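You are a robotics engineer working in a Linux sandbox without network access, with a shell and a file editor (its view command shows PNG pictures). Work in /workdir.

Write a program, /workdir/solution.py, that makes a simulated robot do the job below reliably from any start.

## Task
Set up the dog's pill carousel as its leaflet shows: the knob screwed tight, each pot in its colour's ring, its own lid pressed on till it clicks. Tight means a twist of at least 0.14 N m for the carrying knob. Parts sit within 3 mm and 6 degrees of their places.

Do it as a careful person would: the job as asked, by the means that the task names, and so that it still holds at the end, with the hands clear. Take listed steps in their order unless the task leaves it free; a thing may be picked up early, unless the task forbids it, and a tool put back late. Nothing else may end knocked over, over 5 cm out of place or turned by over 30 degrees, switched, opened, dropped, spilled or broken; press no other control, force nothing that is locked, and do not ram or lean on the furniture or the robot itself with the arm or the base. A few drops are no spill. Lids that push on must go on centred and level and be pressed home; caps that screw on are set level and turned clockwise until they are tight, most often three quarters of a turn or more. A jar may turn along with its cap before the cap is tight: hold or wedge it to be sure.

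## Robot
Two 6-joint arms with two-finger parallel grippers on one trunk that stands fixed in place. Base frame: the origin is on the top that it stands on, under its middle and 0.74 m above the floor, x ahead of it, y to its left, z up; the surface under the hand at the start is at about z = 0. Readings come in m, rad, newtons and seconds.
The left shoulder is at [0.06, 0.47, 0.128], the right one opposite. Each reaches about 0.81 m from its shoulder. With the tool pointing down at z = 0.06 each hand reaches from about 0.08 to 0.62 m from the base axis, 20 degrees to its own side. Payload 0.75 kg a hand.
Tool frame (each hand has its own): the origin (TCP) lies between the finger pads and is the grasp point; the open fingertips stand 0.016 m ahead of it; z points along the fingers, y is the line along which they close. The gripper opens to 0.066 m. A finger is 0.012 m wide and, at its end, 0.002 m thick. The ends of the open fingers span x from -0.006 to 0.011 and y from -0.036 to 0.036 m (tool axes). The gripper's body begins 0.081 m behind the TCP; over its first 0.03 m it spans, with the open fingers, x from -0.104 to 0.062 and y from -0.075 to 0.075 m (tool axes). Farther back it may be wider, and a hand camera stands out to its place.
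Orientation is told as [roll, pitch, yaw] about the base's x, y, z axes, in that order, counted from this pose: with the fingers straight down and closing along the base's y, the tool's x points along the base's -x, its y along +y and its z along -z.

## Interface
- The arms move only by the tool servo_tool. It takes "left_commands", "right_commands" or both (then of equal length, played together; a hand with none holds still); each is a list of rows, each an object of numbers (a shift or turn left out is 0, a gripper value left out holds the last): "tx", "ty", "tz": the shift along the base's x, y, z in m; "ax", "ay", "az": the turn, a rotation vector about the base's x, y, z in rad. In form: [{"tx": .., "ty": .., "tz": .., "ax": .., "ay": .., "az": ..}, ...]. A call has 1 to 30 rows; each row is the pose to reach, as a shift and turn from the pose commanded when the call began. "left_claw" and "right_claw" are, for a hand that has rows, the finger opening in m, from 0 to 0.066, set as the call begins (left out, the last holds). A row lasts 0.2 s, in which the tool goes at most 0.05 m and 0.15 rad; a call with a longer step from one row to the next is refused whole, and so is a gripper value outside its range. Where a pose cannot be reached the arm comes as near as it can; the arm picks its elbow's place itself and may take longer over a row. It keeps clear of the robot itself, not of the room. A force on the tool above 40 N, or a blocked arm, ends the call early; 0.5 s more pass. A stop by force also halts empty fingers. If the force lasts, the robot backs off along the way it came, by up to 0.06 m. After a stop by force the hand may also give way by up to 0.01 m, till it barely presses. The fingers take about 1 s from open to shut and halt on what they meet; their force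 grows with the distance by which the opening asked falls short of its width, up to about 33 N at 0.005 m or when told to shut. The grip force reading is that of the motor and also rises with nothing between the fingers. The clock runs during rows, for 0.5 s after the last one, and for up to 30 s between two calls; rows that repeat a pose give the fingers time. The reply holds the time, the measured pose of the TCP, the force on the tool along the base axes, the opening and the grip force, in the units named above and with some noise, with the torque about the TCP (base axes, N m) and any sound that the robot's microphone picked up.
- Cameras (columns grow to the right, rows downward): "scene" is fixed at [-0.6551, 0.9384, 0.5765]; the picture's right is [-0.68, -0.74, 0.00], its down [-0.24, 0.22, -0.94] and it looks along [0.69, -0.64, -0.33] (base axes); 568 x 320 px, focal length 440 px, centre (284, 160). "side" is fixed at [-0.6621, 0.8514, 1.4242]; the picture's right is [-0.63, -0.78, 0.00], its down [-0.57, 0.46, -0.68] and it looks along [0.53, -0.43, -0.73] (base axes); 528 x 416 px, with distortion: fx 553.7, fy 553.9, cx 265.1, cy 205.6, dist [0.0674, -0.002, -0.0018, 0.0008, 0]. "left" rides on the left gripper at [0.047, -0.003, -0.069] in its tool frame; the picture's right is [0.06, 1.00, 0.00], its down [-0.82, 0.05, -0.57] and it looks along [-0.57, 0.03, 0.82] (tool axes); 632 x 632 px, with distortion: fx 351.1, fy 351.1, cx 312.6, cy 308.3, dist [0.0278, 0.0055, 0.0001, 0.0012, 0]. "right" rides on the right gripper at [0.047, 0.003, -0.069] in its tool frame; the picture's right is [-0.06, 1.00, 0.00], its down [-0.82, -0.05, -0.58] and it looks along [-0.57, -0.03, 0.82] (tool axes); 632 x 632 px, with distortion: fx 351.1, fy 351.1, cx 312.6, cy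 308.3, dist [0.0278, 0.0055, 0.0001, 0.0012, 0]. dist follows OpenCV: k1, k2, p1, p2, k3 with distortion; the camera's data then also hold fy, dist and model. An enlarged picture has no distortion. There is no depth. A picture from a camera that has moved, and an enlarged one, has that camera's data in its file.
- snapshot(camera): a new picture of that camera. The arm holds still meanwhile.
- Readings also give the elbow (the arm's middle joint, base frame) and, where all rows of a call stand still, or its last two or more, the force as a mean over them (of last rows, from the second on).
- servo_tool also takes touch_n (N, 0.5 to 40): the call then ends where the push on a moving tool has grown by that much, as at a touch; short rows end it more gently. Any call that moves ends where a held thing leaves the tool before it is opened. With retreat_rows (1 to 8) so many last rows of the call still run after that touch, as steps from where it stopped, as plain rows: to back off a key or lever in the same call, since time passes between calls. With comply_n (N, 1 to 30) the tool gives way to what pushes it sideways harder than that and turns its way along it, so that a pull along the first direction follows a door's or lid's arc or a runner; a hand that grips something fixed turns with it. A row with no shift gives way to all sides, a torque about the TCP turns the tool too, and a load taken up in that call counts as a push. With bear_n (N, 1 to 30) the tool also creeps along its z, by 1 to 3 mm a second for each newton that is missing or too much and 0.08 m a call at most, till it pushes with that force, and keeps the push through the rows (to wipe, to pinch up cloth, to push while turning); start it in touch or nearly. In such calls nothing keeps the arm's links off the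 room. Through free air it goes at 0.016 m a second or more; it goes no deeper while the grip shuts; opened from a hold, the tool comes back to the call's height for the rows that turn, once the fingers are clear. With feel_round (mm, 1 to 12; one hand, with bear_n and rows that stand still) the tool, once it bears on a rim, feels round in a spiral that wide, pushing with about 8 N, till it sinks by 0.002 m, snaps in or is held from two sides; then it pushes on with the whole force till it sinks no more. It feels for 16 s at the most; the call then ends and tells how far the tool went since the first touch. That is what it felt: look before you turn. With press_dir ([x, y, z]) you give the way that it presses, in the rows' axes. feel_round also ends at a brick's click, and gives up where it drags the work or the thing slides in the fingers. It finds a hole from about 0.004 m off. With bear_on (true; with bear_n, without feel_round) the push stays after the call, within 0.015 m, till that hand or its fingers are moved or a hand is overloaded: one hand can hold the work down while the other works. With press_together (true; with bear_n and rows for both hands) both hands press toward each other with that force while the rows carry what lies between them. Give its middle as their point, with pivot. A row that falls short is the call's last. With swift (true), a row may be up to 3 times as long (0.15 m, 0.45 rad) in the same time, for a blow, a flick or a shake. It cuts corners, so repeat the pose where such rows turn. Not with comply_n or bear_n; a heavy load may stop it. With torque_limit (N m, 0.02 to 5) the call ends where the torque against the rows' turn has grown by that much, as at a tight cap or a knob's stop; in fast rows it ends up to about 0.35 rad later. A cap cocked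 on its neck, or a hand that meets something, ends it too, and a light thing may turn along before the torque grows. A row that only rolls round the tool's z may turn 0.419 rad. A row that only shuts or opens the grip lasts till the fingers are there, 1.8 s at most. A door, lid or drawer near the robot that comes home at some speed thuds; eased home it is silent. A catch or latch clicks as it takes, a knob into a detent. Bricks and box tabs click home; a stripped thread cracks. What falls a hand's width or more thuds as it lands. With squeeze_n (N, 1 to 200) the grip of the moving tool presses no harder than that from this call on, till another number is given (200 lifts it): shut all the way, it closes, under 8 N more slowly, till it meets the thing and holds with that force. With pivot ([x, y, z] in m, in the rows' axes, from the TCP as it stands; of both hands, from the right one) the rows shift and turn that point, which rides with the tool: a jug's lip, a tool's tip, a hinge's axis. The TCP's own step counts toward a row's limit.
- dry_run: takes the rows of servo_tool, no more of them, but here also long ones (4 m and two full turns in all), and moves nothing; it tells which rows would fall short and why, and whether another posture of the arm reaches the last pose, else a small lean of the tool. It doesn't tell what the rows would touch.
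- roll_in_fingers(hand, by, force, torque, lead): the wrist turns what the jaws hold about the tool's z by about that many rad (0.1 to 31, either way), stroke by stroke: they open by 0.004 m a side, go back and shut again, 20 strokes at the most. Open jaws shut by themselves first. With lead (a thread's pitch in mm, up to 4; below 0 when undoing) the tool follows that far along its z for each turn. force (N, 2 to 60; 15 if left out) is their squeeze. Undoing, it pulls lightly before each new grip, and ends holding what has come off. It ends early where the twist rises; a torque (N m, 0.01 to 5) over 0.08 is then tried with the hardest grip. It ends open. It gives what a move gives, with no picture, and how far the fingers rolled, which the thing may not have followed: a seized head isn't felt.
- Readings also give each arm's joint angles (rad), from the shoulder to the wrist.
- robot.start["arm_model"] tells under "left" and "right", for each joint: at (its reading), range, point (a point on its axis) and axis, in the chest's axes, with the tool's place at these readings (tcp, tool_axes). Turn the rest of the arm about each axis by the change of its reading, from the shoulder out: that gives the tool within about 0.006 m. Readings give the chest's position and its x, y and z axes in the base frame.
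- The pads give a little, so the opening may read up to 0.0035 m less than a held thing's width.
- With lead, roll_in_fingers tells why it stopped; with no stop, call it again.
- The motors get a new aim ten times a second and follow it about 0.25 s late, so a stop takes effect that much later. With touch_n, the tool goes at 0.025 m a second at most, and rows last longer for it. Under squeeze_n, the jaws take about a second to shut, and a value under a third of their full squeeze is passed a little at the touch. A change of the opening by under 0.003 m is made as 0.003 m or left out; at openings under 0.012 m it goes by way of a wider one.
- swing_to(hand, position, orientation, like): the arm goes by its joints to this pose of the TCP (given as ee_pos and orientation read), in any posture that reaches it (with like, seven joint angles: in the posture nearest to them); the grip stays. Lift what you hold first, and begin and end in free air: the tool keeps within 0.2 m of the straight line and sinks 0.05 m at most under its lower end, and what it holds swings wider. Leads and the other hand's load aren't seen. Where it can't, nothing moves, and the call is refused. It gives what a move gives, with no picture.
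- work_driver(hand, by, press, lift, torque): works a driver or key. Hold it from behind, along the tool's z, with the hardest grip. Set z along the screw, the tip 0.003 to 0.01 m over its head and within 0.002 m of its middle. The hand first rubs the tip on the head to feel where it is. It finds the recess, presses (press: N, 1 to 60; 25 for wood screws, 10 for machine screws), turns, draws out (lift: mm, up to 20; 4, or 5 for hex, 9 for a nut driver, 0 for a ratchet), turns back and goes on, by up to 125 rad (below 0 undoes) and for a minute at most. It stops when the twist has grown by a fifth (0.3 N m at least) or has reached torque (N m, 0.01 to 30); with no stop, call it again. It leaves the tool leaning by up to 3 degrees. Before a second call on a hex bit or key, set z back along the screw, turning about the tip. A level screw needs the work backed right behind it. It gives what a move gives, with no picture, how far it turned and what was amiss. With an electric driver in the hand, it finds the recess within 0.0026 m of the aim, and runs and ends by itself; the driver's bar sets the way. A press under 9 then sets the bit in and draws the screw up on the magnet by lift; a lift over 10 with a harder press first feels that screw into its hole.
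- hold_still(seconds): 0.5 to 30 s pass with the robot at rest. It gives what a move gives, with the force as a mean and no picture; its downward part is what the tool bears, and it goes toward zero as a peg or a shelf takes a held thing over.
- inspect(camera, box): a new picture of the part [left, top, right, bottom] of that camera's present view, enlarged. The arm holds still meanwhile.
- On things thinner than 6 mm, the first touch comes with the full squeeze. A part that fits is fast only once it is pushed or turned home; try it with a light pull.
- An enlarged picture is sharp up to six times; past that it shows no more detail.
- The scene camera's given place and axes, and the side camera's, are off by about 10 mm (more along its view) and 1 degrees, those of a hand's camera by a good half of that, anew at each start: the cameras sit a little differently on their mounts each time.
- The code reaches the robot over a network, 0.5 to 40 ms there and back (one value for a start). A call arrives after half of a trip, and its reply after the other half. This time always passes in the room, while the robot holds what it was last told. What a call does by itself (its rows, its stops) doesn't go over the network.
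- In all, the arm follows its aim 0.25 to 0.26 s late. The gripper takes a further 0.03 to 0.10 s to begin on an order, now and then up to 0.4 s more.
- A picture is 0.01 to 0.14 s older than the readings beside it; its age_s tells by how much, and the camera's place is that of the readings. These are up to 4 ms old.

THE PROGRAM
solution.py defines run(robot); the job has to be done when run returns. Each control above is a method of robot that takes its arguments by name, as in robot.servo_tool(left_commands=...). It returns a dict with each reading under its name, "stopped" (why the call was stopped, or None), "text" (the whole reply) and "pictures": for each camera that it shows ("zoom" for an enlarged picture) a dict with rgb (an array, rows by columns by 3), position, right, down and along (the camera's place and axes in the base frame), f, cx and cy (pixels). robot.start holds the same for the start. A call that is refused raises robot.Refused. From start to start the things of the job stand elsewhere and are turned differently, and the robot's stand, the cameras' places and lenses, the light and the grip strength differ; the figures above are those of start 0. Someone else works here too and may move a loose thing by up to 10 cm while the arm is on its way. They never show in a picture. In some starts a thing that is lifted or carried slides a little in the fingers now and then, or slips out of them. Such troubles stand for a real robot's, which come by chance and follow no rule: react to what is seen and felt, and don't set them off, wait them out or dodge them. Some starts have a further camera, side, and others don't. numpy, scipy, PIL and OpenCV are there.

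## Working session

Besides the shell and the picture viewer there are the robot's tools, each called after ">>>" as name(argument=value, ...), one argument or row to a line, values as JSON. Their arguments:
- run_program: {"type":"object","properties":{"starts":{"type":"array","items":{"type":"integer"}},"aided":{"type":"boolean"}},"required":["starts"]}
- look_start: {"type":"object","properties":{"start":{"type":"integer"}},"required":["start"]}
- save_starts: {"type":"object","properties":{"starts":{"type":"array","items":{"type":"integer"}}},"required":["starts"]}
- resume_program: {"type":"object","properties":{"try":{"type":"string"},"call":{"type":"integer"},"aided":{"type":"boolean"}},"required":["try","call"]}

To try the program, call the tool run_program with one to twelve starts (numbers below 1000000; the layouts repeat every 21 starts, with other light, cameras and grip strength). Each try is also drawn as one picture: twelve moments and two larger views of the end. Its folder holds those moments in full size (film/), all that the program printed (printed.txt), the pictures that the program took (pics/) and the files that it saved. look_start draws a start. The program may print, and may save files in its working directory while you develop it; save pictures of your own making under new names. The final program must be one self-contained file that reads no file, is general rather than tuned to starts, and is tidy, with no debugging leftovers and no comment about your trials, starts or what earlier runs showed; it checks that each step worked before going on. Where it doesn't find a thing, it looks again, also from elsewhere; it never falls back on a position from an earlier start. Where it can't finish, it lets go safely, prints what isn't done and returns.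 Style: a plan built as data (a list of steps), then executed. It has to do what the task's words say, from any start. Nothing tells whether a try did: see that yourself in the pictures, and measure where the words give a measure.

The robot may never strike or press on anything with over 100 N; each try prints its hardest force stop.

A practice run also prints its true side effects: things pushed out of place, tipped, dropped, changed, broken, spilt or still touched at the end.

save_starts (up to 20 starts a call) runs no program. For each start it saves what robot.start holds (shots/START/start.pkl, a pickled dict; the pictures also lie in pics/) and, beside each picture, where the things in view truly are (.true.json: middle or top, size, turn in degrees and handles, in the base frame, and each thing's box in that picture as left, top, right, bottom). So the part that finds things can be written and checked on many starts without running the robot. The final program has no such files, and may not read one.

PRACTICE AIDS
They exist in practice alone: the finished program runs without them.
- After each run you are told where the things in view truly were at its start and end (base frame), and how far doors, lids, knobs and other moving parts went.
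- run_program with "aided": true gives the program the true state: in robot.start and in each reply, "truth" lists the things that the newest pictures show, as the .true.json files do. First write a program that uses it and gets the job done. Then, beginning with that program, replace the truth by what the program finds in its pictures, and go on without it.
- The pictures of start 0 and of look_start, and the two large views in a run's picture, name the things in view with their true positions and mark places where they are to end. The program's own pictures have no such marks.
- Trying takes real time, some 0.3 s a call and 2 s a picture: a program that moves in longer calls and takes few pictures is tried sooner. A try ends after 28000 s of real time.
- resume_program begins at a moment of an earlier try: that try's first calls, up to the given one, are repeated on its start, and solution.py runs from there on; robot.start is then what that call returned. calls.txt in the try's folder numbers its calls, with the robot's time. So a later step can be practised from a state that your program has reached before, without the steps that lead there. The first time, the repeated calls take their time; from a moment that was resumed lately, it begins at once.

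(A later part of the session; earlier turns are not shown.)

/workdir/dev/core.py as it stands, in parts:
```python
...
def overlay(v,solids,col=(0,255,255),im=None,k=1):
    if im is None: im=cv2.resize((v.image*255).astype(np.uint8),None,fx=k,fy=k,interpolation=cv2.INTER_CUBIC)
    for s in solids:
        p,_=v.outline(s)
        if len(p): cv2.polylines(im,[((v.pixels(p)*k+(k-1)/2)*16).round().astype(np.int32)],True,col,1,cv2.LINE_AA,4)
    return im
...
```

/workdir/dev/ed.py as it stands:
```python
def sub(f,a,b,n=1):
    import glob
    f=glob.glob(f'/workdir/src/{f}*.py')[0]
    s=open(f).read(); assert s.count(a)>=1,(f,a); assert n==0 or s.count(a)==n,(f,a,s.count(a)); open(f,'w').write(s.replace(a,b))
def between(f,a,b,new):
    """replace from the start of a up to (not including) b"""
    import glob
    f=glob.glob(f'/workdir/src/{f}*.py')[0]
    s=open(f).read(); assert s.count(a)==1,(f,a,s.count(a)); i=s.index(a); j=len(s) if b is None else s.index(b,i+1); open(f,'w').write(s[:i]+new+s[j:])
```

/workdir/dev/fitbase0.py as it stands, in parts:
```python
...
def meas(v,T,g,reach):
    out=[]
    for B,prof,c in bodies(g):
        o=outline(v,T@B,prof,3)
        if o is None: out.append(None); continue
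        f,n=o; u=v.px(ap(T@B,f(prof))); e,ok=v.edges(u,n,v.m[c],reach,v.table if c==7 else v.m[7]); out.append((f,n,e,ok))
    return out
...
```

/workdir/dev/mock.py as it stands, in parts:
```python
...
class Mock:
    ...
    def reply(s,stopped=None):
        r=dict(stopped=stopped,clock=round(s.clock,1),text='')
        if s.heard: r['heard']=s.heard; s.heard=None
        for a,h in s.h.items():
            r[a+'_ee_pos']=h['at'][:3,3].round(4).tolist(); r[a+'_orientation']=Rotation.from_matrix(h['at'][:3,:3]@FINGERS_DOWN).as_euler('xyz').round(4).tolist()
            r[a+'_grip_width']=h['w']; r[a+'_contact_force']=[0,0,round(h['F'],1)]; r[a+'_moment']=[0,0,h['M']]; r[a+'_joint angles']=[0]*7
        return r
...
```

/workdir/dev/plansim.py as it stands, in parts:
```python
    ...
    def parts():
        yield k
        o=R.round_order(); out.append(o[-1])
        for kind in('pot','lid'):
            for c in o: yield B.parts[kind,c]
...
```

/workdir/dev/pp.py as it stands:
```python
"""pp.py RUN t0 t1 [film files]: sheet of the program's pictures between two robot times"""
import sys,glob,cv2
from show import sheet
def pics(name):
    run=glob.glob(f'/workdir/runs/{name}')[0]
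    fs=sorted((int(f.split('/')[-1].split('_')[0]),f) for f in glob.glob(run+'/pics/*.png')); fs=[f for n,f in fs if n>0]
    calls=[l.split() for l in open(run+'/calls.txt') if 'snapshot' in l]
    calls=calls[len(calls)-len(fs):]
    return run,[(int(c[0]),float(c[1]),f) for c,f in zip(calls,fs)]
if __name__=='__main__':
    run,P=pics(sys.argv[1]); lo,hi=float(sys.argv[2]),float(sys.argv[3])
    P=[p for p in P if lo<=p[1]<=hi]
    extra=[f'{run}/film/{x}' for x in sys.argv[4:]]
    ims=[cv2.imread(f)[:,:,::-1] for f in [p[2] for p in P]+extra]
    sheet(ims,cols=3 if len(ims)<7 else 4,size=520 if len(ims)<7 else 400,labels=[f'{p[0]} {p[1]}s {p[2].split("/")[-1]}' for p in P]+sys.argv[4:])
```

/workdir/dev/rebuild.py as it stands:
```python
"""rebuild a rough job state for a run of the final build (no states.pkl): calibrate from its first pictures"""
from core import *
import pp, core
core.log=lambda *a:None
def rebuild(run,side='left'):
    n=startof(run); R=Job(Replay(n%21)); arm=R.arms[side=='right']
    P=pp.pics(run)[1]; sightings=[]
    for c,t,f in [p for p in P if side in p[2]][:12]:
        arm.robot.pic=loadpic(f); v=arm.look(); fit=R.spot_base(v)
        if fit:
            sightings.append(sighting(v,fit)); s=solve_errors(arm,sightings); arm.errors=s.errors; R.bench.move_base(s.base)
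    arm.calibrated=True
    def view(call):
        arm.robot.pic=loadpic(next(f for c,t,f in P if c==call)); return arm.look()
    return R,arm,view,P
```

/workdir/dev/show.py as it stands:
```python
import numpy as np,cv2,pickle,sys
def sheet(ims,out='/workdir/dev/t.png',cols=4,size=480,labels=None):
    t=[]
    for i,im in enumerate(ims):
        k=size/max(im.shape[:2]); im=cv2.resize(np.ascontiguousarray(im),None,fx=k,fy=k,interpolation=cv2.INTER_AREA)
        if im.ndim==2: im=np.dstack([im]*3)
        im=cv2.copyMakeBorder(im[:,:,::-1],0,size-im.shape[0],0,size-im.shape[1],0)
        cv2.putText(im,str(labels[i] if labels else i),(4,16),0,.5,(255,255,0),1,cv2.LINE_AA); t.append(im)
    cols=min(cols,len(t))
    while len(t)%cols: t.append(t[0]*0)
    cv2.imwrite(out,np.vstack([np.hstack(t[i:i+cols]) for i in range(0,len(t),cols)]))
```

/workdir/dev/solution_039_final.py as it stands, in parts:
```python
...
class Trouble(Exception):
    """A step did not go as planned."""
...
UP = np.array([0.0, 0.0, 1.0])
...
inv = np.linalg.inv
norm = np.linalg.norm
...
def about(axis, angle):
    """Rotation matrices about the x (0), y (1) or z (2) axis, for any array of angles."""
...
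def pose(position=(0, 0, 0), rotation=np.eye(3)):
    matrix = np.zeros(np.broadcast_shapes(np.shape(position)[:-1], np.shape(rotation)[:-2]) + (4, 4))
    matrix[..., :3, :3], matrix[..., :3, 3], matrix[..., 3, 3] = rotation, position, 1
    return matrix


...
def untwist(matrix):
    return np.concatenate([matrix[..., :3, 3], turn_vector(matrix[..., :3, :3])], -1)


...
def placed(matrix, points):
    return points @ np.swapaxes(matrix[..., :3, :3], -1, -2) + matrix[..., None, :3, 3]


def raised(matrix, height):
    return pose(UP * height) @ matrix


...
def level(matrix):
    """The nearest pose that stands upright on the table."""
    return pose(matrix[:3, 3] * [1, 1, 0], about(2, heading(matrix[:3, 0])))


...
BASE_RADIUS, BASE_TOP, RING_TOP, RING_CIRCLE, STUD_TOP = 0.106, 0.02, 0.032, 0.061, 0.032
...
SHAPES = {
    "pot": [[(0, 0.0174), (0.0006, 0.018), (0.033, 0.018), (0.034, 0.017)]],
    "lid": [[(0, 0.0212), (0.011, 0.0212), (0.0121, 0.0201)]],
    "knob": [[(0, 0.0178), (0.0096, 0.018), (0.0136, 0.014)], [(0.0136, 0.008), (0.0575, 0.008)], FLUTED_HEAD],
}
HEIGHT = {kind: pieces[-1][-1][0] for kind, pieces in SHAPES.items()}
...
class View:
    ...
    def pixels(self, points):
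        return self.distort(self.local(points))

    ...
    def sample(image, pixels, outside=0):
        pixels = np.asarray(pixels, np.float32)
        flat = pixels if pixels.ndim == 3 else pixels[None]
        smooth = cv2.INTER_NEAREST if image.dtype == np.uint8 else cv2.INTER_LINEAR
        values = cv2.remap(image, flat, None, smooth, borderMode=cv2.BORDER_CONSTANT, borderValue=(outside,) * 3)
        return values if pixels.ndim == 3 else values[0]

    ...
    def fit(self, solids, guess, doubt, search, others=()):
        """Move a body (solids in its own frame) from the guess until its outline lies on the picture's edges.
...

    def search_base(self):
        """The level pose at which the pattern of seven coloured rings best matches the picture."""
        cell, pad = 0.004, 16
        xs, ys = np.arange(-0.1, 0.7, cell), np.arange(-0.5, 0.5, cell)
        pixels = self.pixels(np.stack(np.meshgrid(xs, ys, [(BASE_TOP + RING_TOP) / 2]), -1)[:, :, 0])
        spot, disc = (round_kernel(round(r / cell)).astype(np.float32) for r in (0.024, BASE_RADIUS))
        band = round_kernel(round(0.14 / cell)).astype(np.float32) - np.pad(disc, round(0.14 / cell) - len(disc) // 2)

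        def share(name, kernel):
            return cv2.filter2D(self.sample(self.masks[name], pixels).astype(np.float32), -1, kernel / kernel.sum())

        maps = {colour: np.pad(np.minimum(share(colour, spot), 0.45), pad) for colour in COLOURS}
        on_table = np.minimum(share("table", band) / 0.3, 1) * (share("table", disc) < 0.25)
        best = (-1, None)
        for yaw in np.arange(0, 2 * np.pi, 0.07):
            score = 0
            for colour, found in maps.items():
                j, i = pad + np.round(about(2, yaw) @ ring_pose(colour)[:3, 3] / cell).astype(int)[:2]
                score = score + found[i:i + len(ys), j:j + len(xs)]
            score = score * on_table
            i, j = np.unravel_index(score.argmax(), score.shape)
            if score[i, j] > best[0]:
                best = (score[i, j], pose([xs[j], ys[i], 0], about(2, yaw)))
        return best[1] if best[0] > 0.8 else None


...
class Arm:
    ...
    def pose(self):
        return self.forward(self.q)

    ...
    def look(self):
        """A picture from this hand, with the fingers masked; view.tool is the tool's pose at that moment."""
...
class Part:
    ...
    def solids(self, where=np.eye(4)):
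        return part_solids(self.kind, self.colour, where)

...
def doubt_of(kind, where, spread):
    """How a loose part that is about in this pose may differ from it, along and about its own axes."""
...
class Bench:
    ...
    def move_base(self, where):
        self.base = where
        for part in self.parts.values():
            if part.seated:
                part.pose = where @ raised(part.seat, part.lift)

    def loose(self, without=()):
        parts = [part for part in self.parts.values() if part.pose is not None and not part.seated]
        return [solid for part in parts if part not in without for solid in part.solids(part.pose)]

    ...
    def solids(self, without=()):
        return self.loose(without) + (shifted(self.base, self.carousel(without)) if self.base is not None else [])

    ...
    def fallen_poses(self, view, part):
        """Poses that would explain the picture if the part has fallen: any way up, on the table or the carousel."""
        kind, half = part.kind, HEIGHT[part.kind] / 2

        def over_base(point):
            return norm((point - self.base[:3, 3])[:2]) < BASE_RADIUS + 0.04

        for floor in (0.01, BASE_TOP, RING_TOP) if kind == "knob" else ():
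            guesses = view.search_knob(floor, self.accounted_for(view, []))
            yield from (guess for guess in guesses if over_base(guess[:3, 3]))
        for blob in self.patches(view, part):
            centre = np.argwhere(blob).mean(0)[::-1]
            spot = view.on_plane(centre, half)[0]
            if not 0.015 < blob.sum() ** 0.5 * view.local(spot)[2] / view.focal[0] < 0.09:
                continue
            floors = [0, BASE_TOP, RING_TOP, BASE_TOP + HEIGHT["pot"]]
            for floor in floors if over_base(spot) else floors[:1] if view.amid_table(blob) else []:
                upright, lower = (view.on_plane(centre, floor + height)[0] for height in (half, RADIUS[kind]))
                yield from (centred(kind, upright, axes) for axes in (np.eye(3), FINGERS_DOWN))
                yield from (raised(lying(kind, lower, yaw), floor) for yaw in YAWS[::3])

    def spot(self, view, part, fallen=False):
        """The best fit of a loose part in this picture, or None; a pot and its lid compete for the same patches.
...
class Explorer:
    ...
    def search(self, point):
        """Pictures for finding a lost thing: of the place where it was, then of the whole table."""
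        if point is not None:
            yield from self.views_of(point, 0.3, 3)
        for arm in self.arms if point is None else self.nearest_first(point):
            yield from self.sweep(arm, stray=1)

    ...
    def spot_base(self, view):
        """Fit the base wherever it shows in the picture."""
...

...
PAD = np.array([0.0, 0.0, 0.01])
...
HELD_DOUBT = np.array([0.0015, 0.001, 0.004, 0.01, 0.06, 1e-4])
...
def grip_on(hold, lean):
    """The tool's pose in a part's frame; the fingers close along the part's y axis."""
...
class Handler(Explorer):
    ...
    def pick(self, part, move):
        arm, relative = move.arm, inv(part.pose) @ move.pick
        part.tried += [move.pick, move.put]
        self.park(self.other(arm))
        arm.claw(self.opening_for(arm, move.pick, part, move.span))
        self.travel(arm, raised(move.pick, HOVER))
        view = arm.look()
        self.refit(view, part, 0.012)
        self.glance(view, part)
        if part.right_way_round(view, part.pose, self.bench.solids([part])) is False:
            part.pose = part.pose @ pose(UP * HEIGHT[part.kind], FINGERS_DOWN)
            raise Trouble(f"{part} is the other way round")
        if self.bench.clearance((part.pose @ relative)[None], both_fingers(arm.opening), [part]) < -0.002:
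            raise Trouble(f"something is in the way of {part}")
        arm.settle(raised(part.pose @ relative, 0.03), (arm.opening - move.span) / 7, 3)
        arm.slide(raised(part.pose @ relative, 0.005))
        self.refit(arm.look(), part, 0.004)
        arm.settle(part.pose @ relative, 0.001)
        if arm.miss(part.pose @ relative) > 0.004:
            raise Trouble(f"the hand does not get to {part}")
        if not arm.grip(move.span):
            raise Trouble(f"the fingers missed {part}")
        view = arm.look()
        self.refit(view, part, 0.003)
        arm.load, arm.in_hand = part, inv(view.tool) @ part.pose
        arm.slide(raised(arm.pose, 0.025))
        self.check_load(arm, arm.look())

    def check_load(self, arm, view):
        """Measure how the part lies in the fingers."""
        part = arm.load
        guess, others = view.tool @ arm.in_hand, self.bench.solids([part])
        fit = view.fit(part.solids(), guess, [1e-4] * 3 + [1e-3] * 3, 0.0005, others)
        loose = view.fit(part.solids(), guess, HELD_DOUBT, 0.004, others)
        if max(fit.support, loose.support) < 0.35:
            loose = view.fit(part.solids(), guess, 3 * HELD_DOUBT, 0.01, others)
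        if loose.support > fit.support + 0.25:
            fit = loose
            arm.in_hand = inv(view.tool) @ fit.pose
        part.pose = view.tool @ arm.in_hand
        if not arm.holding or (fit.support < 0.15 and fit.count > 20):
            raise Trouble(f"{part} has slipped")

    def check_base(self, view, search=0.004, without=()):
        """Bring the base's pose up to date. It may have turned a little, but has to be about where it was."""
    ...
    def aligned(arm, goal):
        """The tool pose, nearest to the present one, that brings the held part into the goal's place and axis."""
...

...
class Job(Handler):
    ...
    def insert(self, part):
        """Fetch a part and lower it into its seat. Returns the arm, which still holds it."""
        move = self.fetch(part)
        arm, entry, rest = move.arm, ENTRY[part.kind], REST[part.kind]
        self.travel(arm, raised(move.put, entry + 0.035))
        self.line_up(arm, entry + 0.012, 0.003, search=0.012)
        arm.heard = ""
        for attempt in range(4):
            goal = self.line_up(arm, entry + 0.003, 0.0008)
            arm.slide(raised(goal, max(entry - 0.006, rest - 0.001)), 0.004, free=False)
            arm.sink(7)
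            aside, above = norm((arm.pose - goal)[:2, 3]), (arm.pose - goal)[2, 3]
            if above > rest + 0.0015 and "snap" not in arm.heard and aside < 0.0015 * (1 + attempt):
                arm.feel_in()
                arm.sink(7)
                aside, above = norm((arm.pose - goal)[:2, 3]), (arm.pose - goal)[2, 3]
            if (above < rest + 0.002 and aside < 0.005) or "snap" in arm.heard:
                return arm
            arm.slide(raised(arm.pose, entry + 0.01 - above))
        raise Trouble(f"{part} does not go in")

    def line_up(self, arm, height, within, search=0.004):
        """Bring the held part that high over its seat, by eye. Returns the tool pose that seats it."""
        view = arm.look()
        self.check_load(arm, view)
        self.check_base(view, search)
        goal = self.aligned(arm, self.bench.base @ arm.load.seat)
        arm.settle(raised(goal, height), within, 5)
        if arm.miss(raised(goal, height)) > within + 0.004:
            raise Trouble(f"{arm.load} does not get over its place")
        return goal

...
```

View /workdir/dev/t.png

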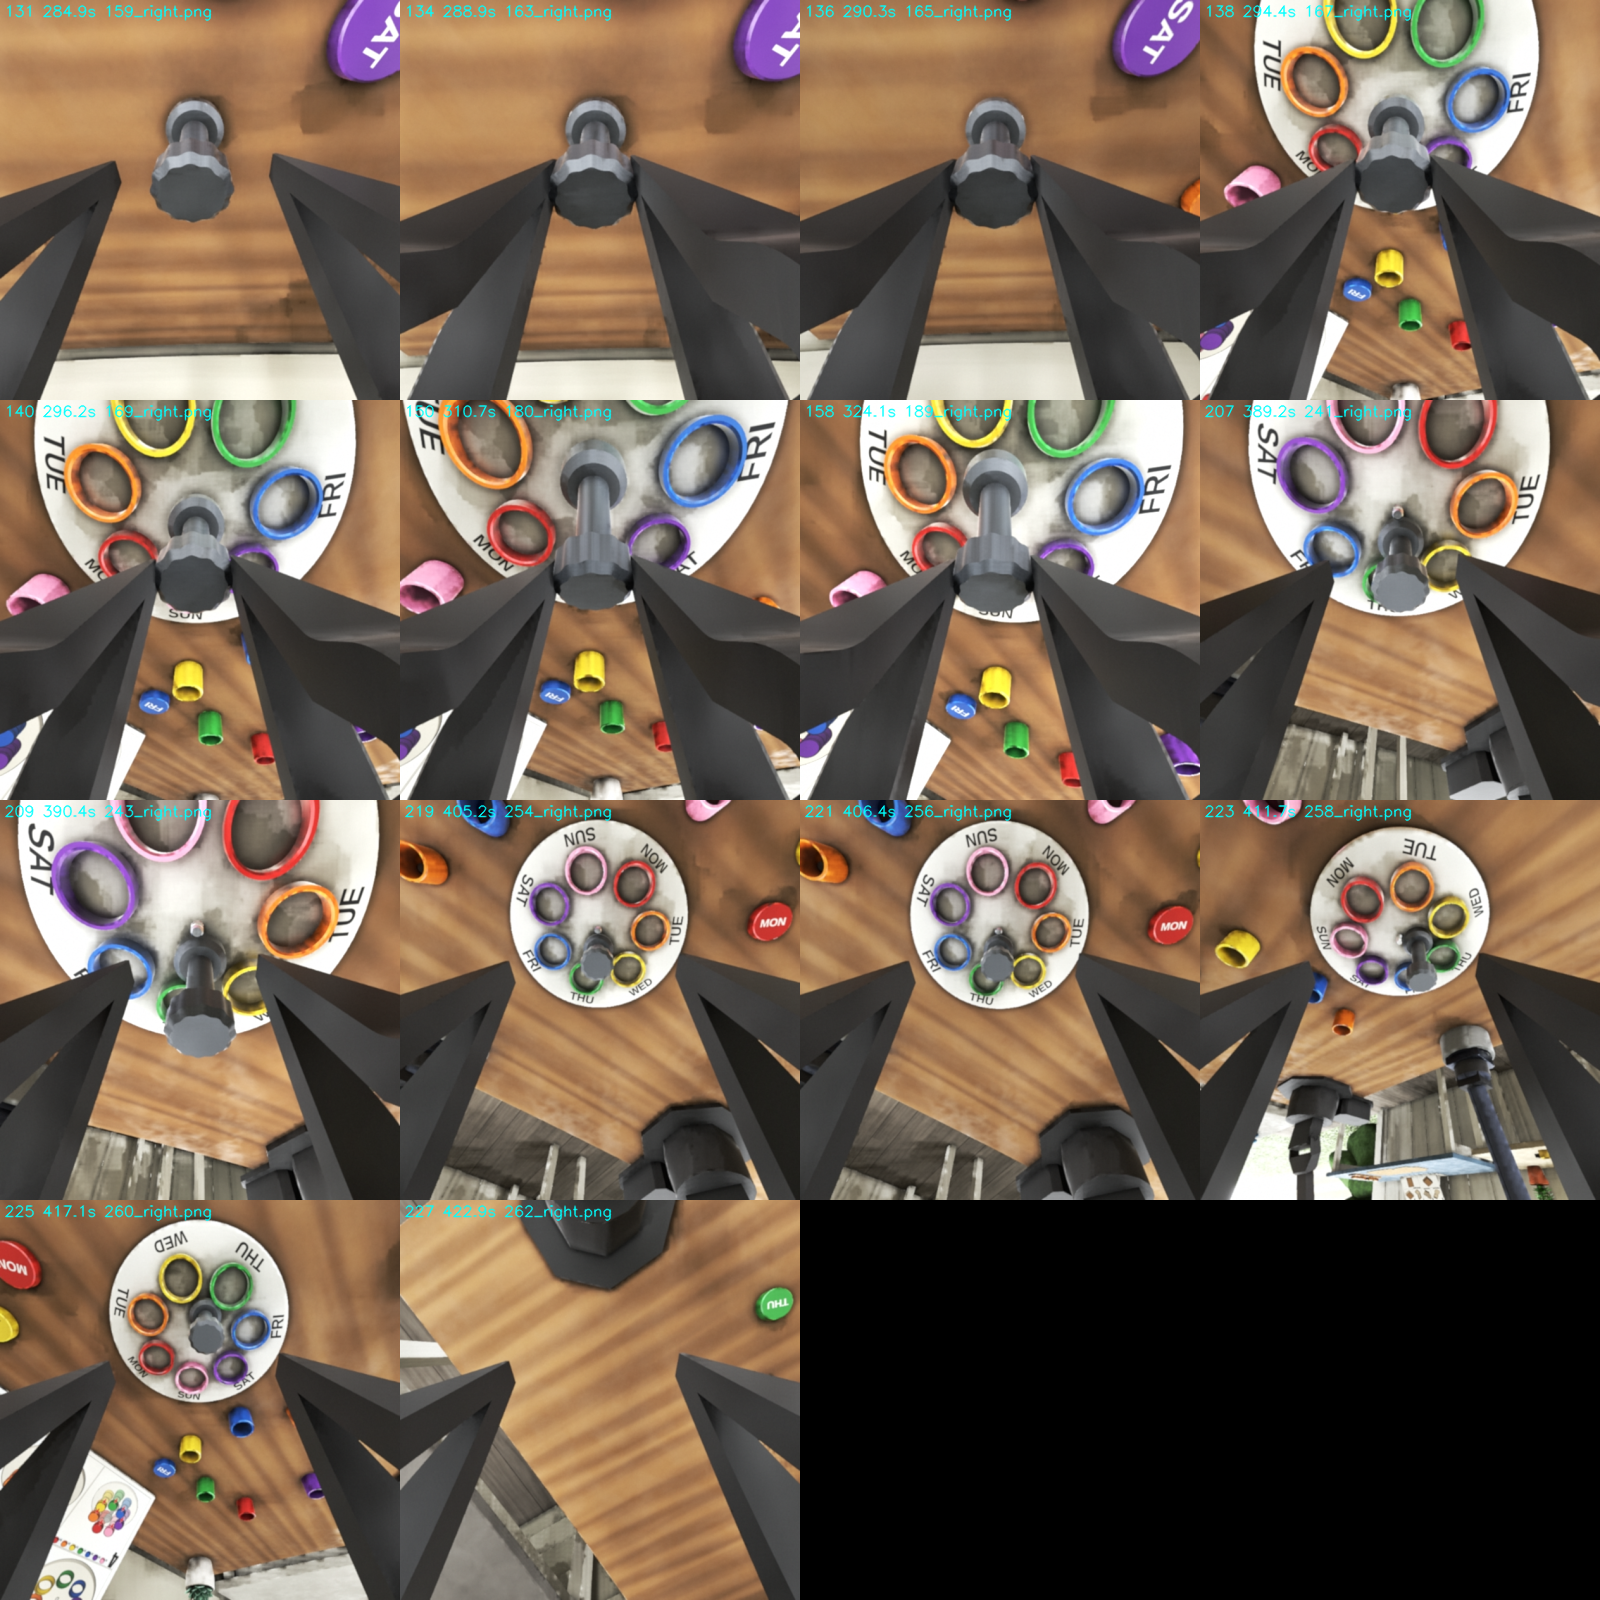

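```bash
cd /workdir/dev; python - <<'E'
import glob,re,numpy as np
held={'knob':[],'pot':[],'lid':[]}; rest=[]; meas=[]; slid=[]; over=[]
for f in sorted(glob.glob('/workdir/runs/03[3-8]_*/out.txt')):
    kind=None; L=open(f).read().splitlines()
    for i,l in enumerate(L):
        if l.startswith('STEP'): kind='knob' if 'knob' in l else 'pot' if 'seat the' in l else 'lid'
        m=re.search(r'held ([\d.]+) ([\d.]+) (\d+) \[(.*?)\] ([\d.]+)',l)
        if m and float(m[5])>0.01:
            held[kind].append((float(m[1]),float(m[2]),int(m[3])))
            if i+1<len(L) and 'SLID' in L[i+1]: slid.append((f.split('/')[3],kind,m[1],m[2],m[4]))
        m=re.search(r'  rest \[(.*?)\]',l)
        if m and kind=='knob': rest.append([float(x) for x in m[1].split()])
        m=re.search(r'  knob ([\d.]+) (\d+)',l)
        if m: meas.append(float(m[1]))
for k,v in held.items():
    v=np.array(v); print(k,len(v),'best support pct',np.percentile(v[:,:2].max(1),[0,1,3,10,25,50]).round(2))
r=np.array(rest); print('knob rest z',len(r),np.percentile(r[:,2],[0,2,10,50,90,98,100]).round(1),'aside',np.percentile(np.hypot(r[:,0],r[:,1]),[50,90,98,100]).round(1))
print('measure',len(meas),np.percentile(meas,[0,1,3,10,50]))
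print(len(slid)); [print(s) for s in slid[:40]]
E
cat > c138.py <<'E'
from rebuild import *
R,arm,view,P=rebuild('039_start138','right')
B=R.bench; k=B.parts['knob','grey']; arm.reply=dict(arm.reply); arm.reply['right_grip_width']=0.030
arm.span=0.0316
ideal=inv(grip_on('knob',0))
v=view(136); f=v.fit(k.solids(),v.tool@ideal,HELD_DOUBT,0.004); print(f.support,(untwist(inv(v.tool@ideal)@f.pose)*1000).round(1)); hand=inv(v.tool)@f.pose
if __name__=='__main__':
  for c in (138,140,150,158):
    v=view(c); g=v.tool@hand
    print(c,[round(v.fit(k.solids(),g,d,s).support,2) for d,s in (([1e-4]*3+[1e-3]*3,0.0005),(HELD_DOUBT,0.004),(3*HELD_DOUBT,0.01))])
    for a in np.arange(-0.6,0.61,0.15):
        g=v.tool@pose(PAD,about(1,a))@pose(-PAD)@hand; f=v.fit(k.solids(),g,HELD_DOUBT,0.004)
        print('   ',round(a,2),round(f.support,2),(untwist(inv(v.tool@hand)@f.pose)*1000).round(0),end='' if f.support<0.6 else ' <<\n')
    print()
E
OMP_NUM_THREADS=1 python c138.py | cut -c1-330 | sed 's/  */ /g'
```

```text
knob 326 best support pct [0.32 0.5  0.56 0.62 0.68 0.78]
pot 1544 best support pct [0.32 0.61 0.68 0.78 0.87 0.94]
lid 1393 best support pct [0.36 0.58 0.68 0.76 0.84 0.91]
knob rest z 53 [6.6 6.6 7.  7.4 7.8 8.2 8.6] aside [0.7 1.1 1.3 1.4]
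measure 477 [0.13   0.1876 0.2228 0.28   0.47  ]
91
('033_start63', 'lid', '0.43', '0.77', ' -0.7   0.6   1.2   1.9 -66.    0. ')
('033_start64', 'lid', '0.1', '0.77', ' -0.    0.   -4.9  -1.2 -13.    0. ')
('033_start64', 'lid', '0.55', '0.81', '  0.6   0.2   0.1   1.2 -26.2   0. ')
('033_start67', 'lid', '0.68', '0.93', ' 1.3  0.3  1.  -7.  32.8 -0. ')
('033_start70', 'pot', '0.03', '0.89', '-0.9 -0.1 -0.9 -5.6  0.6 -0. ')
('033_start70', 'pot', '0.13', '0.86', '-0.8 -0.1 -4.2 -2.5 17.9 -0. ')
('033_start70', 'lid', '0.15', '0.74', ' 0.1  0.  -2.2 -0.1  9.6 -0. ')
('033_start71', 'lid', '0.2', '0.81', '-0.2  0.  -1.2 -0.9 -6.5 -0. ')
('033_start71', 'lid', '0.13', '0.81', '-0.3 -0.4 -4.9 -1.2  0.6  0. ')
('033_start72', 'pot', '0.54', '0.91', '  2.4  -0.8  -1.4   1.7 -57.2   0. ')
('033_start76', 'knob', '0.09', '0.81', '-0.3 -0.6 -8.5 -4.3  3.7 -0. ')
('033_start76', 'lid', '0.52', '0.78', '-1.3  0.7 -1.9 -1.  48.2  0. ')
('033_start78', 'lid', '0.1', '0.7', '-0.4 -0.4 -2.3  4.8 54.5  0. ')
('034_start108', 'knob', '0.58', '0.87', ' -1.    0.2  -0.2   4.3 -27.5  -0. ')
('034_start112', 'lid', '0.27', '0.89', '-0.   0.1 -1.6  2.3  4.4  0. ')
('034_start112', 'lid', '0.39', '0.73', '-0.2  0.3  0.7  3.  20.9 -0. ')
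('034_start116', 'pot', '0.49', '0.89', ' 0.6 -0.4 -0.4 -0.3  8.6  0. ')
('034_start119', 'pot', '0.69', '0.98', '-0.6  0.1  0.4 -0.5  1.1  0. ')
('034_start119', 'pot', '0.54', '0.89', ' -0.4   0.   -1.5  -0.8 -15.2  -0. ')
('034_start122', 'pot', '0.18', '0.71', '-0.1 -0.  -1.9 -7.   9.9  0. ')
('034_start123', 'pot', '0.0', '0.97', ' 0.1 -0.9 -0.7 -0.5 -6.7  0. ')
('034_start123', 'lid', '0.22', '0.79', '  0.4   0.3  -2.3   0.2 -38.1  -0. ')
('034_start124', 'knob', '0.0', '0.34', '   4.9    9.2    3.3   -3.3 -288.9   -0.1')
('034_start124', 'lid', '0.14', '0.81', '-0.2 -0.1 -2.7  1.1 11.4 -0. ')
('035_start1', 'pot', '0.02', '0.8', '-0.5  0.4 -1.8 -0.6  4.7 -0. ')
('035_start1', 'pot', '0.0', '0.45', '-0.1  0.2 -3.5  0.2 16.6  0. ')
('035_start1', 'lid', '0.09', '0.95', ' 0.1  0.   1.4  0.1 21.5 -0. ')
('035_start1', 'lid', '0.66', '0.93', '-0.7 -1.  -2.2  5.1 -8.9  0. ')
('035_start1', 'lid', '0.28', '0.88', '-0.  -0.4  0.7 -0.4 10.5  0. ')
('035_start1', 'lid', '0.42', '0.92', '  0.3   0.1   0.5   2.2 -30.   -0. ')
('035_start10', 'pot', '0.29', '0.82', '-4.5  0.2 -1.5 -0.5 32.4 -0. ')
('035_start10', 'pot', '0.26', '0.93', ' 0.  -0.2 -4.2  0.3 -2.2 -0. ')
('035_start10', 'lid', '0.35', '0.75', ' 0.   0.2  0.8  7.3  0.  -0. ')
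('035_start10', 'lid', '0.57', '0.99', '-0.2  0.   1.1 -0.3  4.   0. ')
('035_start10', 'lid', '0.21', '0.97', '-0.2  0.1  1.2  2.9  4.1 -0. ')
('035_start10', 'lid', '0.12', '0.87', '-0.1  0.1  1.1  4.7  3.7 -0. ')
('035_start11', 'pot', '0.44', '0.75', ' -1.   -0.3  -0.7  -3.2 -42.    0. ')
('035_start13', 'pot', '0.35', '0.62', '-1.1  0.3  0.   5.2 18.6  0. ')
('035_start13', 'lid', '0.04', '0.8', ' -1.   -2.9  10.8   3.3 -29.2  -0. ')
('035_start14', 'knob', '0.13', '0.86', '-2.2  0.5 -3.8  5.5 28.1  0. ')
0.862354892197015 [ 0.4 0.3 -0.8 -0.9 1.8 0. ]
138 [np.float64(0.18), np.float64(0.28), np.float64(0.51)]
 -0.6 0.29 [ 40. 1. 8. -6. -645. -2.] -0.45 0.13 [ 31. 0. 4. -3. -477. -1.] -0.3 0.09 [ 20. 0. 3. -1. -283. -0.] -0.15 0.1 [ 9. -0. -0. -2. -109. -0.] 0.0 0.28 [ 0. 0. -1. -1. 24. -0.] 0.15 0.09 [-11. 0. -2. 2. 197. -0.] 0.3 0.12 [-21. 1. -2. -5. 343. 1
140 [np.float64(0.19), np.float64(0.4), np.float64(0.39)]
 -0.6 0.3 [ 39. 0. 11. -3. -613. -1.] -0.45 0.31 [ 30. 0. 5. -3. -468. -1.] -0.3 0.34 [ 21. 1. -1. -5. -301. -1.] -0.15 0.45 [ 7. 0. -5. -3. -70. -0.] 0.0 0.4 [ 0. 0. -5. -5. 24. 0.] 0.15 0.26 [-10. 1. -2. -4. 175. 0.] 0.3 0.28 [-20. 1. 2. -5. 317. 1.] 0
150 [0.0, 0.0, np.float64(0.38)]
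 -0.6 0.0 [ 38. -0. 12. 0. -600. -1.] -0.45 0.0 [ 29. -0. 7. 0. -450. -0.] -0.3 0.0 [ 20. -0. 3. 0. -300. -0.] -0.15 0.0 [ 10. -0. 1. 0. -150. -0.] 0.0 0.0 [-0. 0. 0. 0. 0. -0.] 0.15 0.38 [-12. 0. -2. 1. 67. 0.] 0.3 0.18 [-19. -0. 5. 3. 365. -0.] 
158 [np.float64(0.05), np.float64(0.29), np.float64(0.31)]
 -0.6 0.53 [ 39. 0. 10. -1. -626. -1.] -0.45 0.51 [ 30. 0. 5. -2. -480. -1.] -0.3 0.52 [ 21. -0. 2. -4. -351. -1.] -0.15 0.31 [ 10. 0. -1. -1. -184. -0.] 0.0 0.29 [ -0. 0. -2. -2. -30. -0.] 0.15 0.47 [-14. 0. 0. 1. 169. 0.] 0.3 0.39 [-20. 1. 2. 5. 2
```

```bash
cd /workdir/dev; cat > c138b.py <<'E'
from c138 import *
from show import sheet
ims=[]
for c in (136,138,140,150,158):
    v=view(c); g=v.tool@hand
    im=overlay(v,k.solids(g),k=3)
    best=max((v.fit(k.solids(),v.tool@pose(PAD,about(1,a))@pose(-PAD+[0,0,dz])@hand,2*HELD_DOUBT,0.004) for a in np.arange(-0.9,0.91,0.15) for dz in (-0.008,0,0.008)),key=lambda f:f.support)
    print(c,round(best.support,2),(untwist(inv(g)@best.pose)*1000).round(0))
    overlay(v,k.solids(best.pose),(255,0,255),im,k=3)
    ims.append(im[150:1100,450:1400])
sheet(ims,cols=3,size=520,labels=['136','138','140','150','158'])
E
OMP_NUM_THREADS=1 python c138b.py; grep -n -B12 -A22 "288.9" ../runs/034_start124/out.txt | cut -c1-150
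```

```text
0.862354892197015 [ 0.4  0.3 -0.8 -0.9  1.8  0. ]
136 0.87 [ 0. -0.  0. -1. -1.  0.]
138 0.62 [   8.   -0.   -9.   -3. -123.   -0.]
140 0.51 [  2.  -1. -16.  -6.  47.  -0.]
150 0.51 [-28.   1.  -2.  10. 421.  -1.]
158 0.6 [-24.   1.  -2.  20. 343.  -3.]
63-  lifted [-0.4 -0.6  1.4  3.   0.1  2.8]
64-  ideal right 0.0
65-the knob relay right 2.45 lean 1.4 at [ 0.44  -0.419  0.016] to [ 0.446 -0.368  0.069] q [[0.33, 0.41, 1.86, -0.34, 0.77, -1.15], [-0.09, 1.07, 1.1
66-  #209  refit 0.24 212 [ -0.2   0.3   0.5 121.6  -0.3   0. ]
67-    settle [ 0.6 -1.1  0. ] 1.2
68-  #212  refit 0.76 257 [-1.  -0.  -0.1  1.7 -2.3 -0. ]
69-    settle [ 0.7 -0.8  0.3] 1.1
70-    settle [-0.1  1.  -0.2] 1.1
71-    settle [ 0.6 -1.6 -0.3] 1.8
72-    settle [-0.2 -0.6  0.1] 0.6
73-  at grip [ 0.5  0.3 -0.1  0.3  2.4  1.8] 0.062
74-  #218  refit 0.62 212 [-0.7 -0.9  0.4  2.6 -0.2  0. ]
75:  #220  held 0.0 0.34 208 [   4.9    9.2    3.3   -3.3 -288.9   -0.1] 0.027
76-  SLID
77-  !! right 515.8 None stopped in row 1 (right hand): the held thing left the tool; the commanded pose is now the measured one [ 0.34  0.33  1.87 -0
78-TROUBLE screw the knob tight the right arm was stopped: stopped in row 1 (right hand): the held thing left the tool; the commanded pose is now the 
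79-STEP screw the knob tight 221
80-  anchor False None [ 4.3 -5.9  5.7 -1.9 -0.9 -0.6]
81-  anchor False None [-0.8 -0.2 -1.7 10.4  1.4 -7.8]
82-  #227  found base [ 0.192 -0.028  0.   ] 0.68
83-  #229  found the knob [ 0.44  -0.416  0.016] [-0.26  0.97 -0.04] 0.74
84-  ideal right 0.0
85-the knob relay right 0.1 lean 1.57 at [ 0.44  -0.416  0.016] to [ 0.38  -0.477  0.027] q [[0.15, 0.47, 1.72, -0.05, 0.95, -1.65], [-0.05, 0.3, 1.97
86-  #232  refit 0.7 208 [-0.7  0.6  0.1  8.8  3.4 -0. ]
87-    settle [0.7 0.2 0.1] 0.8
88-  #235  refit 0.61 281 [-0.5  0.2 -0.1 -0.   2.3  0. ]
89-    settle [ 0.1  0.  -0.6] 0.3
90-  at grip [-0.1 -0.1  0.6  1.9 -0.3  2.3] 0.046
91-  #238  refit 0.65 164 [-0.3 -1.8 -0.  -7.3  1.2 -0. ]
92-  #240  held 0.62 0.65 164 [-0.5 -0.1 -0.  -1.2  5.2 -0. ] 0.0144
93-  #243  held 0.84 0.85 164 [-0.2  0.3 -0.1  3.1  5.   0. ] 0.0144
94-    settle [-0.1 -0.  -0.1] 0.2
95-  down [-0.3  0.2  1.5  3.8 -0.6 -4. ] [0.0, -0.3, 4.8]
96-  before [ 380.3 -477.2   23.9]
97-  let go [ 380.1 -477.3   23.9] [ 0.1  0.1 -0.  -2.   0.  -0. ] 0.046
```

View /workdir/dev/t.png

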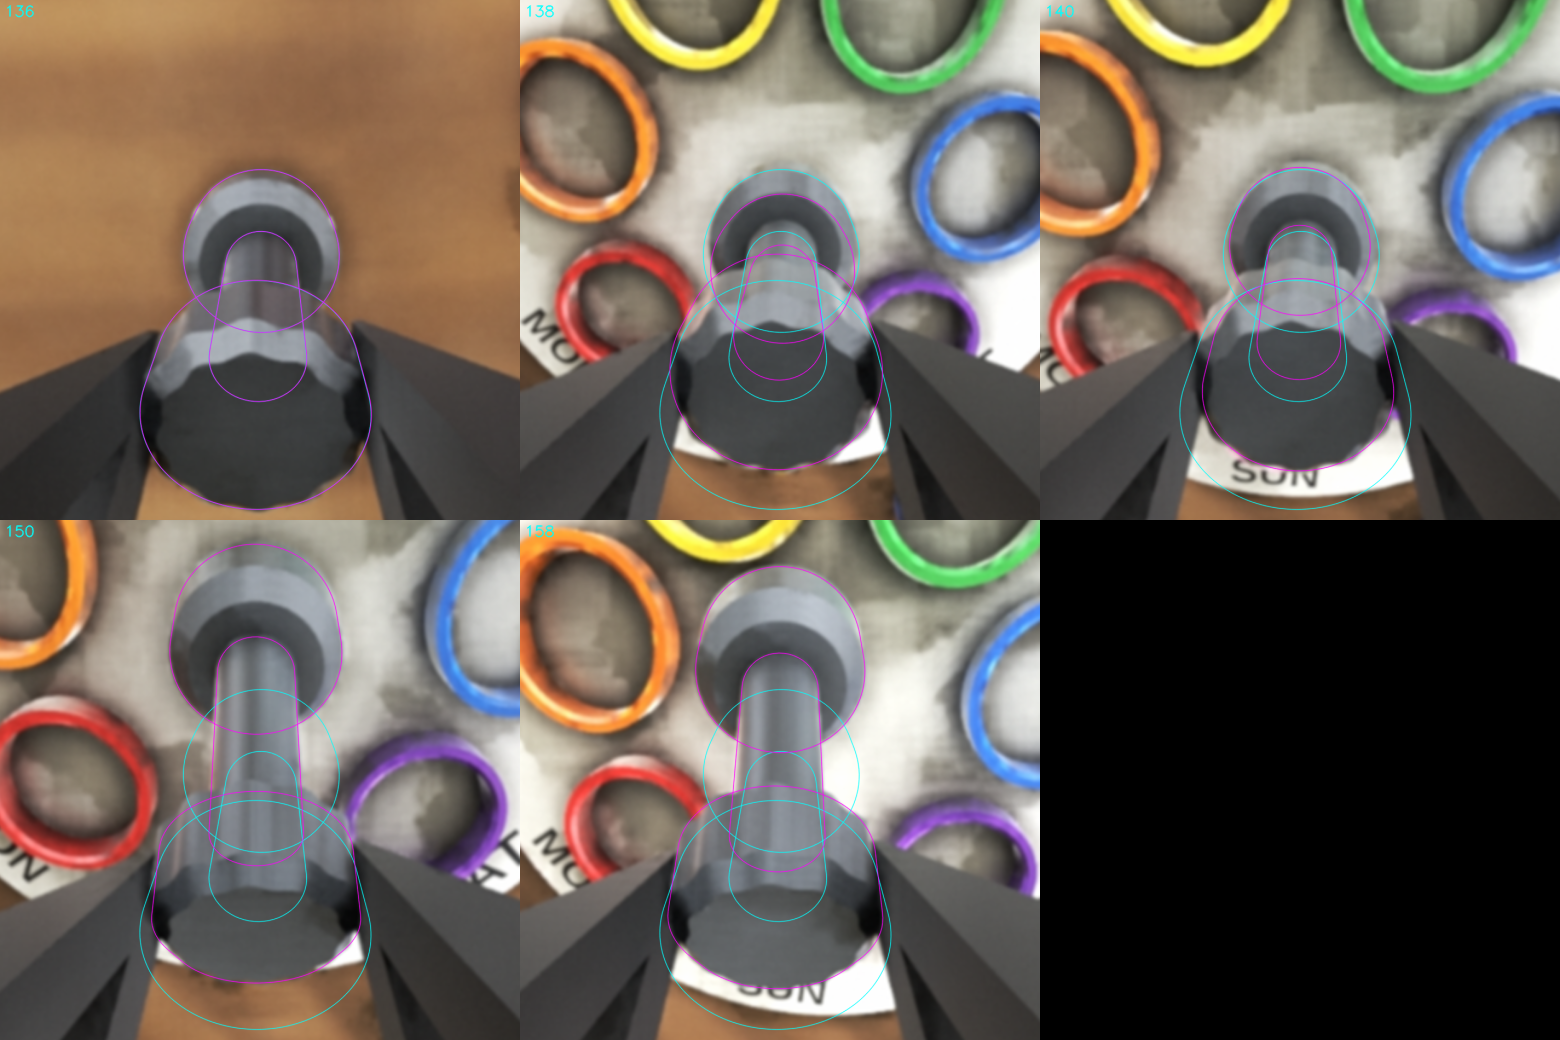

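```bash
cd /workdir/dev; python - <<'E'
import glob,re,numpy as np
rows=[]
for f in sorted(glob.glob('/workdir/runs/03[3-8]_*/out.txt')):
    kind=None; L=open(f).read().splitlines()
    for i,l in enumerate(L):
        if l.startswith('STEP'): kind='knob' if 'knob' in l else 'pot' if 'seat the' in l else 'lid'
        m=re.search(r'#(\d+)\s+held ([\d.]+) ([\d.]+) (\d+) \[(.*?)\] ([\d.]+)',l)
        if m and float(m[6])>0.01:
            a,b=float(m[2]),float(m[3]); s=b>a+0.25
            if (s and b<0.62) or (not s and a<0.4) or (s and kind=='knob'): print(f.split('/')[3],m[1],kind,'SLID' if s else 'rigid',a,b,m[4],' '.join(m[5].split()))
E
```

```text
033_start68 100 knob rigid 0.25 0.32 212 1.2 1.2 0.5 32.4 -97.7 0.
033_start70 265 pot rigid 0.38 0.39 129 0. 0. 0. 0.1 -2.8 -0.
033_start76 137 knob SLID 0.09 0.81 126 -0.3 -0.6 -8.5 -4.3 3.7 -0.
034_start108 111 knob SLID 0.58 0.87 182 -1. 0.2 -0.2 4.3 -27.5 -0.
034_start110 106 knob rigid 0.33 0.37 226 0.2 0.1 0.2 -2. -34.5 -0.
034_start119 124 knob rigid 0.36 0.5 216 -1.1 -0.1 -0.3 -7.5 -4.6 -0.
034_start124 220 knob SLID 0.0 0.34 208 4.9 9.2 3.3 -3.3 -288.9 -0.1
035_start1 308 pot SLID 0.0 0.45 58 -0.1 0.2 -3.5 0.2 16.6 0.
035_start13 790 lid rigid 0.25 0.46 117 -1.2 -1.1 8.8 4.4 -108. 0.
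035_start14 128 knob SLID 0.13 0.86 90 -2.2 0.5 -3.8 5.5 28.1 0.
035_start16 340 pot rigid 0.29 0.32 92 -0. -0.2 0.9 23.6 0.7 -0.
035_start17 609 lid rigid 0.32 0.43 120 -2.5 0.9 -2. -1.5 -134.2 -0.
035_start2 145 knob SLID 0.22 0.64 130 0.2 0.9 -3.2 -3.1 -5. 0.
035_start2 325 pot rigid 0.39 0.46 64 1.8 1.6 -3.3 -3.1 15.5 -0.
035_start2 659 lid rigid 0.25 0.36 122 -0.2 0.3 -0.7 5.1 36.8 -0.
035_start4 334 pot rigid 0.37 0.38 100 -0.2 0.1 -0.3 0.3 0.9 0.
035_start9 636 lid SLID 0.17 0.56 69 0.4 -0.3 -0.2 3.9 -52.4 -0.
036_start2 102 knob rigid 0.3 0.52 213 -1.3 0.2 0.9 2.5 -15.9 -0.
038_start0 126 knob SLID 0.47 0.81 231 -4.5 0.7 0.3 12.5 73.9 0.
038_start1 582 lid rigid 0.39 0.59 69 -0.3 0.5 -0. 2.9 16.6 -0.
038_start18 153 knob SLID 0.25 0.9 197 0.7 -1.1 -2.2 -13.6 19.4 -0.
```

```bash
cd /workdir/dev; python - <<'E'
from ed import *
sub('p6','''        """Measure how the part lies in the fingers."""''','''        """Measure how the part lies in the fingers; tells whether that shows clearly."""''')
sub('p6','''        if loose.support > fit.support + 0.25:
            fit = loose
''','''        slid = loose.support > fit.support + 0.25
        if slid:
            fit = loose
''')
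sub('p6','''            raise Trouble(f"{part} has slipped")
''','''            raise Trouble(f"{part} has slipped")
        return fit.support > (0.6 if slid else 0.28) or fit.count <= 20
''')
sub('p7','''        view = arm.look()
        self.check_load(arm, view)
        self.check_base(view, search)
        goal = self.aligned(arm, self.bench.base @ arm.load.seat)
''','''        part, view = arm.load, arm.look()
        clear = self.check_load(arm, view)
        if not clear or (part.kind == "knob" and norm((grip_on("knob", 0) @ arm.in_hand)[:3, 3]) > 0.004):
            raise Trouble(f"{part} has slid in the fingers")
        self.check_base(view, search)
        goal = self.aligned(arm, self.bench.base @ part.seat)
''')
sub('p7','''raise Trouble(f"{arm.load} does not get over its place")''','''raise Trouble(f"{part} does not get over its place")''')
sub('p7','''            if (above < rest + 0.002 and aside < 0.005) or "snap" in arm.heard:
''','''            if part.kind == "knob" and above < rest - 0.003:
                raise Trouble("the knob has missed its stud")
            if (above < rest + 0.002 and aside < 0.005) or "snap" in arm.heard:
''')
sub('p2','''    def search_base(self):''','''    def search_standing_knob(self, floor):
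        """The poses round the middle of a floor, given by its pose, at which a standing knob best matches dark grey."""
        cells = np.stack(np.meshgrid(*[np.arange(-BASE_RADIUS, BASE_RADIUS, 0.003)] * 2, [0.0]), -1).reshape(-1, 1, 3)
        heights, radii = np.vstack(SHAPES["knob"]).T
        levels = np.linspace(0.005, HEIGHT["knob"], 16)
        axes = placed(floor, cells + np.outer(levels, UP))
        across = np.cross(axes - self.pose[:3, 3], UP)
        across *= np.interp(levels, heights, radii)[:, None] / norm(across, axis=2, keepdims=True)
        dark = (self.masks["grey"] > self.fingers) * (1 - self.value)
        inside, left, right = (np.mean([self.sample(dark, self.pixels(axes + k * across)) for k in offsets], (0, 2))
                               for offsets in ((-0.8, 0, 0.8), (-1.3,), (1.3,)))
        score = inside - np.maximum(left, right)
        for _ in range(3):
            best = cells[score.argmax(), 0]
            if score.max() > 0.1:
                yield floor @ pose(best)
            score[norm(cells[:, 0] - best, axis=1) < 0.01] = 0

    def search_base(self):''')
sub('p4','''            yield from (guess for guess in guesses if over_base(guess[:3, 3]))
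''','''            yield from (guess for guess in guesses if over_base(guess[:3, 3]))
        for floor in (BASE_TOP, RING_TOP) if kind == "knob" else ():
            yield from view.search_standing_knob(raised(self.base, floor))
''')
E
cat > c138c.py <<'E'
from rebuild import *
from show import sheet
R,arm,view,P=rebuild('039_start138','right')
B=R.bench; k=B.parts['knob','grey']; arm.reply=dict(arm.reply); arm.reply['right_grip_width']=0.066
f=R.spot_base(view(219)); B.move_base(level(f.pose))
for c in (63,65,67,69,71,73):
    v=view(c)
    for p in B.parts.values():
        if p.kind!='knob' and p.pose is None:
            f=B.spot(v,p); p.pose=f.pose if f else None
ims=[]
for c in [207,209]+[c for c,t,f in P if 219<=c<=404 and 'right' in f]:
    v=view(c); t=time.time()
    G=list(v.search_standing_knob(raised(B.base,BASE_TOP)))
    F=[v.fit(k.solids(),g,doubt_of('knob',g,0.01),0.008,B.solids([k])) for g in G]
    f=B.spot(v,k,fallen=True)
    if c<240 or f: print(c,[((inv(B.base)@g)[:2,3]*1000).round(0).tolist()+[round(float(x.support),2)] for g,x in zip(G,F)],'|',f and (((inv(B.base)@f.pose)[:3,3]*1000).round(0),f.pose[:3,2].round(2),round(float(f.support),2),int(f.count)))
    if c in (207,209,219,223,225) or (f and abs(f.pose[2,2])<0.9 and len(ims)<9):
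        im=overlay(v,k.solids(G[0]) if G else []); 
        if f: overlay(v,k.solids(f.pose),(255,0,255),im)
        ims.append((im,str(c)))
sheet([i for i,_ in ims],cols=3,size=520,labels=[l for _,l in ims])
E
OMP_NUM_THREADS=1 python c138c.py 2>&1 | cut -c1-200
```

```text
207 [[104.0, -28.0, 0.15], [92.0, -28.0, 0.18], [83.0, -22.0, 0.27]] | None
209 [[-13.0, 50.0, 0.06], [101.0, -25.0, 0.2], [83.0, -22.0, 0.21]] | None
219 [[-7.0, 47.0, 0.27], [-31.0, -40.0, 0.16], [-49.0, 29.0, 0.17]] | None
221 [[-7.0, 47.0, 0.24], [-31.0, -40.0, 0.15], [38.0, 32.0, 0.24]] | None
223 [[17.0, -10.0, 0.51], [11.0, -19.0, 0.51], [38.0, 17.0, 0.25]] | (array([ 16., -14.,  19.]), array([-0.06,  0.03,  1.  ]), 0.51, 92)
225 [[38.0, -25.0, 0.16], [56.0, -22.0, 0.25], [-49.0, -22.0, 0.21]] | None
227 [] | None
229 [[65.0, -7.0, 0.21], [83.0, -7.0, 0.11], [50.0, -4.0, 0.0]] | None
231 [[71.0, -16.0, 0.23], [35.0, -1.0, 0.27], [26.0, 80.0, 0.22]] | None
233 [] | None
235 [[-4.0, -79.0, 0.22], [14.0, -85.0, 0.15]] | None
237 [] | None
270 [[20.0, -19.0, 0.58], [5.0, -10.0, 0.38], [62.0, -43.0, 0.23]] | (array([ 16., -18.,  20.]), array([0.  , 0.01, 1.  ]), 0.58, 50)
303 [] | (array([380., 114.,  79.]), array([ 0., -0., -1.]), 0.76, 46)
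309 [] | (array([378., 127.,  -0.]), array([0., 0., 1.]), 0.73, 51)
321 [] | (array([385., 127.,   0.]), array([ 0., -0.,  1.]), 0.65, 51)
331 [] | (array([385., 119.,   0.]), array([-0., -0.,  1.]), 0.57, 53)
343 [] | (array([387., 126.,   0.]), array([ 0., -0.,  1.]), 0.68, 56)
351 [[44.0, -1.0, 0.19], [68.0, 62.0, 0.22], [32.0, 80.0, 0.12]] | (array([ 14., -15.,  20.]), array([-0.04, -0.01,  1.  ]), 0.53, 91)
353 [[86.0, 26.0, 0.18], [20.0, -7.0, 0.4], [41.0, 2.0, 0.0]] | (array([377., 124.,   0.]), array([-0.,  0.,  1.]), 0.8, 50)
365 [] | (array([386., 125.,   0.]), array([-0., -0.,  1.]), 0.82, 51)
374 [[44.0, -1.0, 0.19], [11.0, -16.0, 0.52], [32.0, 80.0, 0.13]] | (array([ 15., -15.,  20.]), array([-0.05,  0.01,  1.  ]), 0.53, 89)
376 [[74.0, 17.0, 0.18], [62.0, 14.0, 0.0], [50.0, 8.0, 0.18]] | (array([378., 124.,  -0.]), array([0., 0., 1.]), 0.77, 47)
396 [] | (array([380., 117.,   0.]), array([-0.,  0.,  1.]), 0.51, 55)
399 [[8.0, -19.0, 0.74], [23.0, -13.0, 0.76], [38.0, -10.0, 0.64]] | (array([ 38., -13.,  22.]), array([-0.02,  0.16,  0.99]), 0.64, 39)
```

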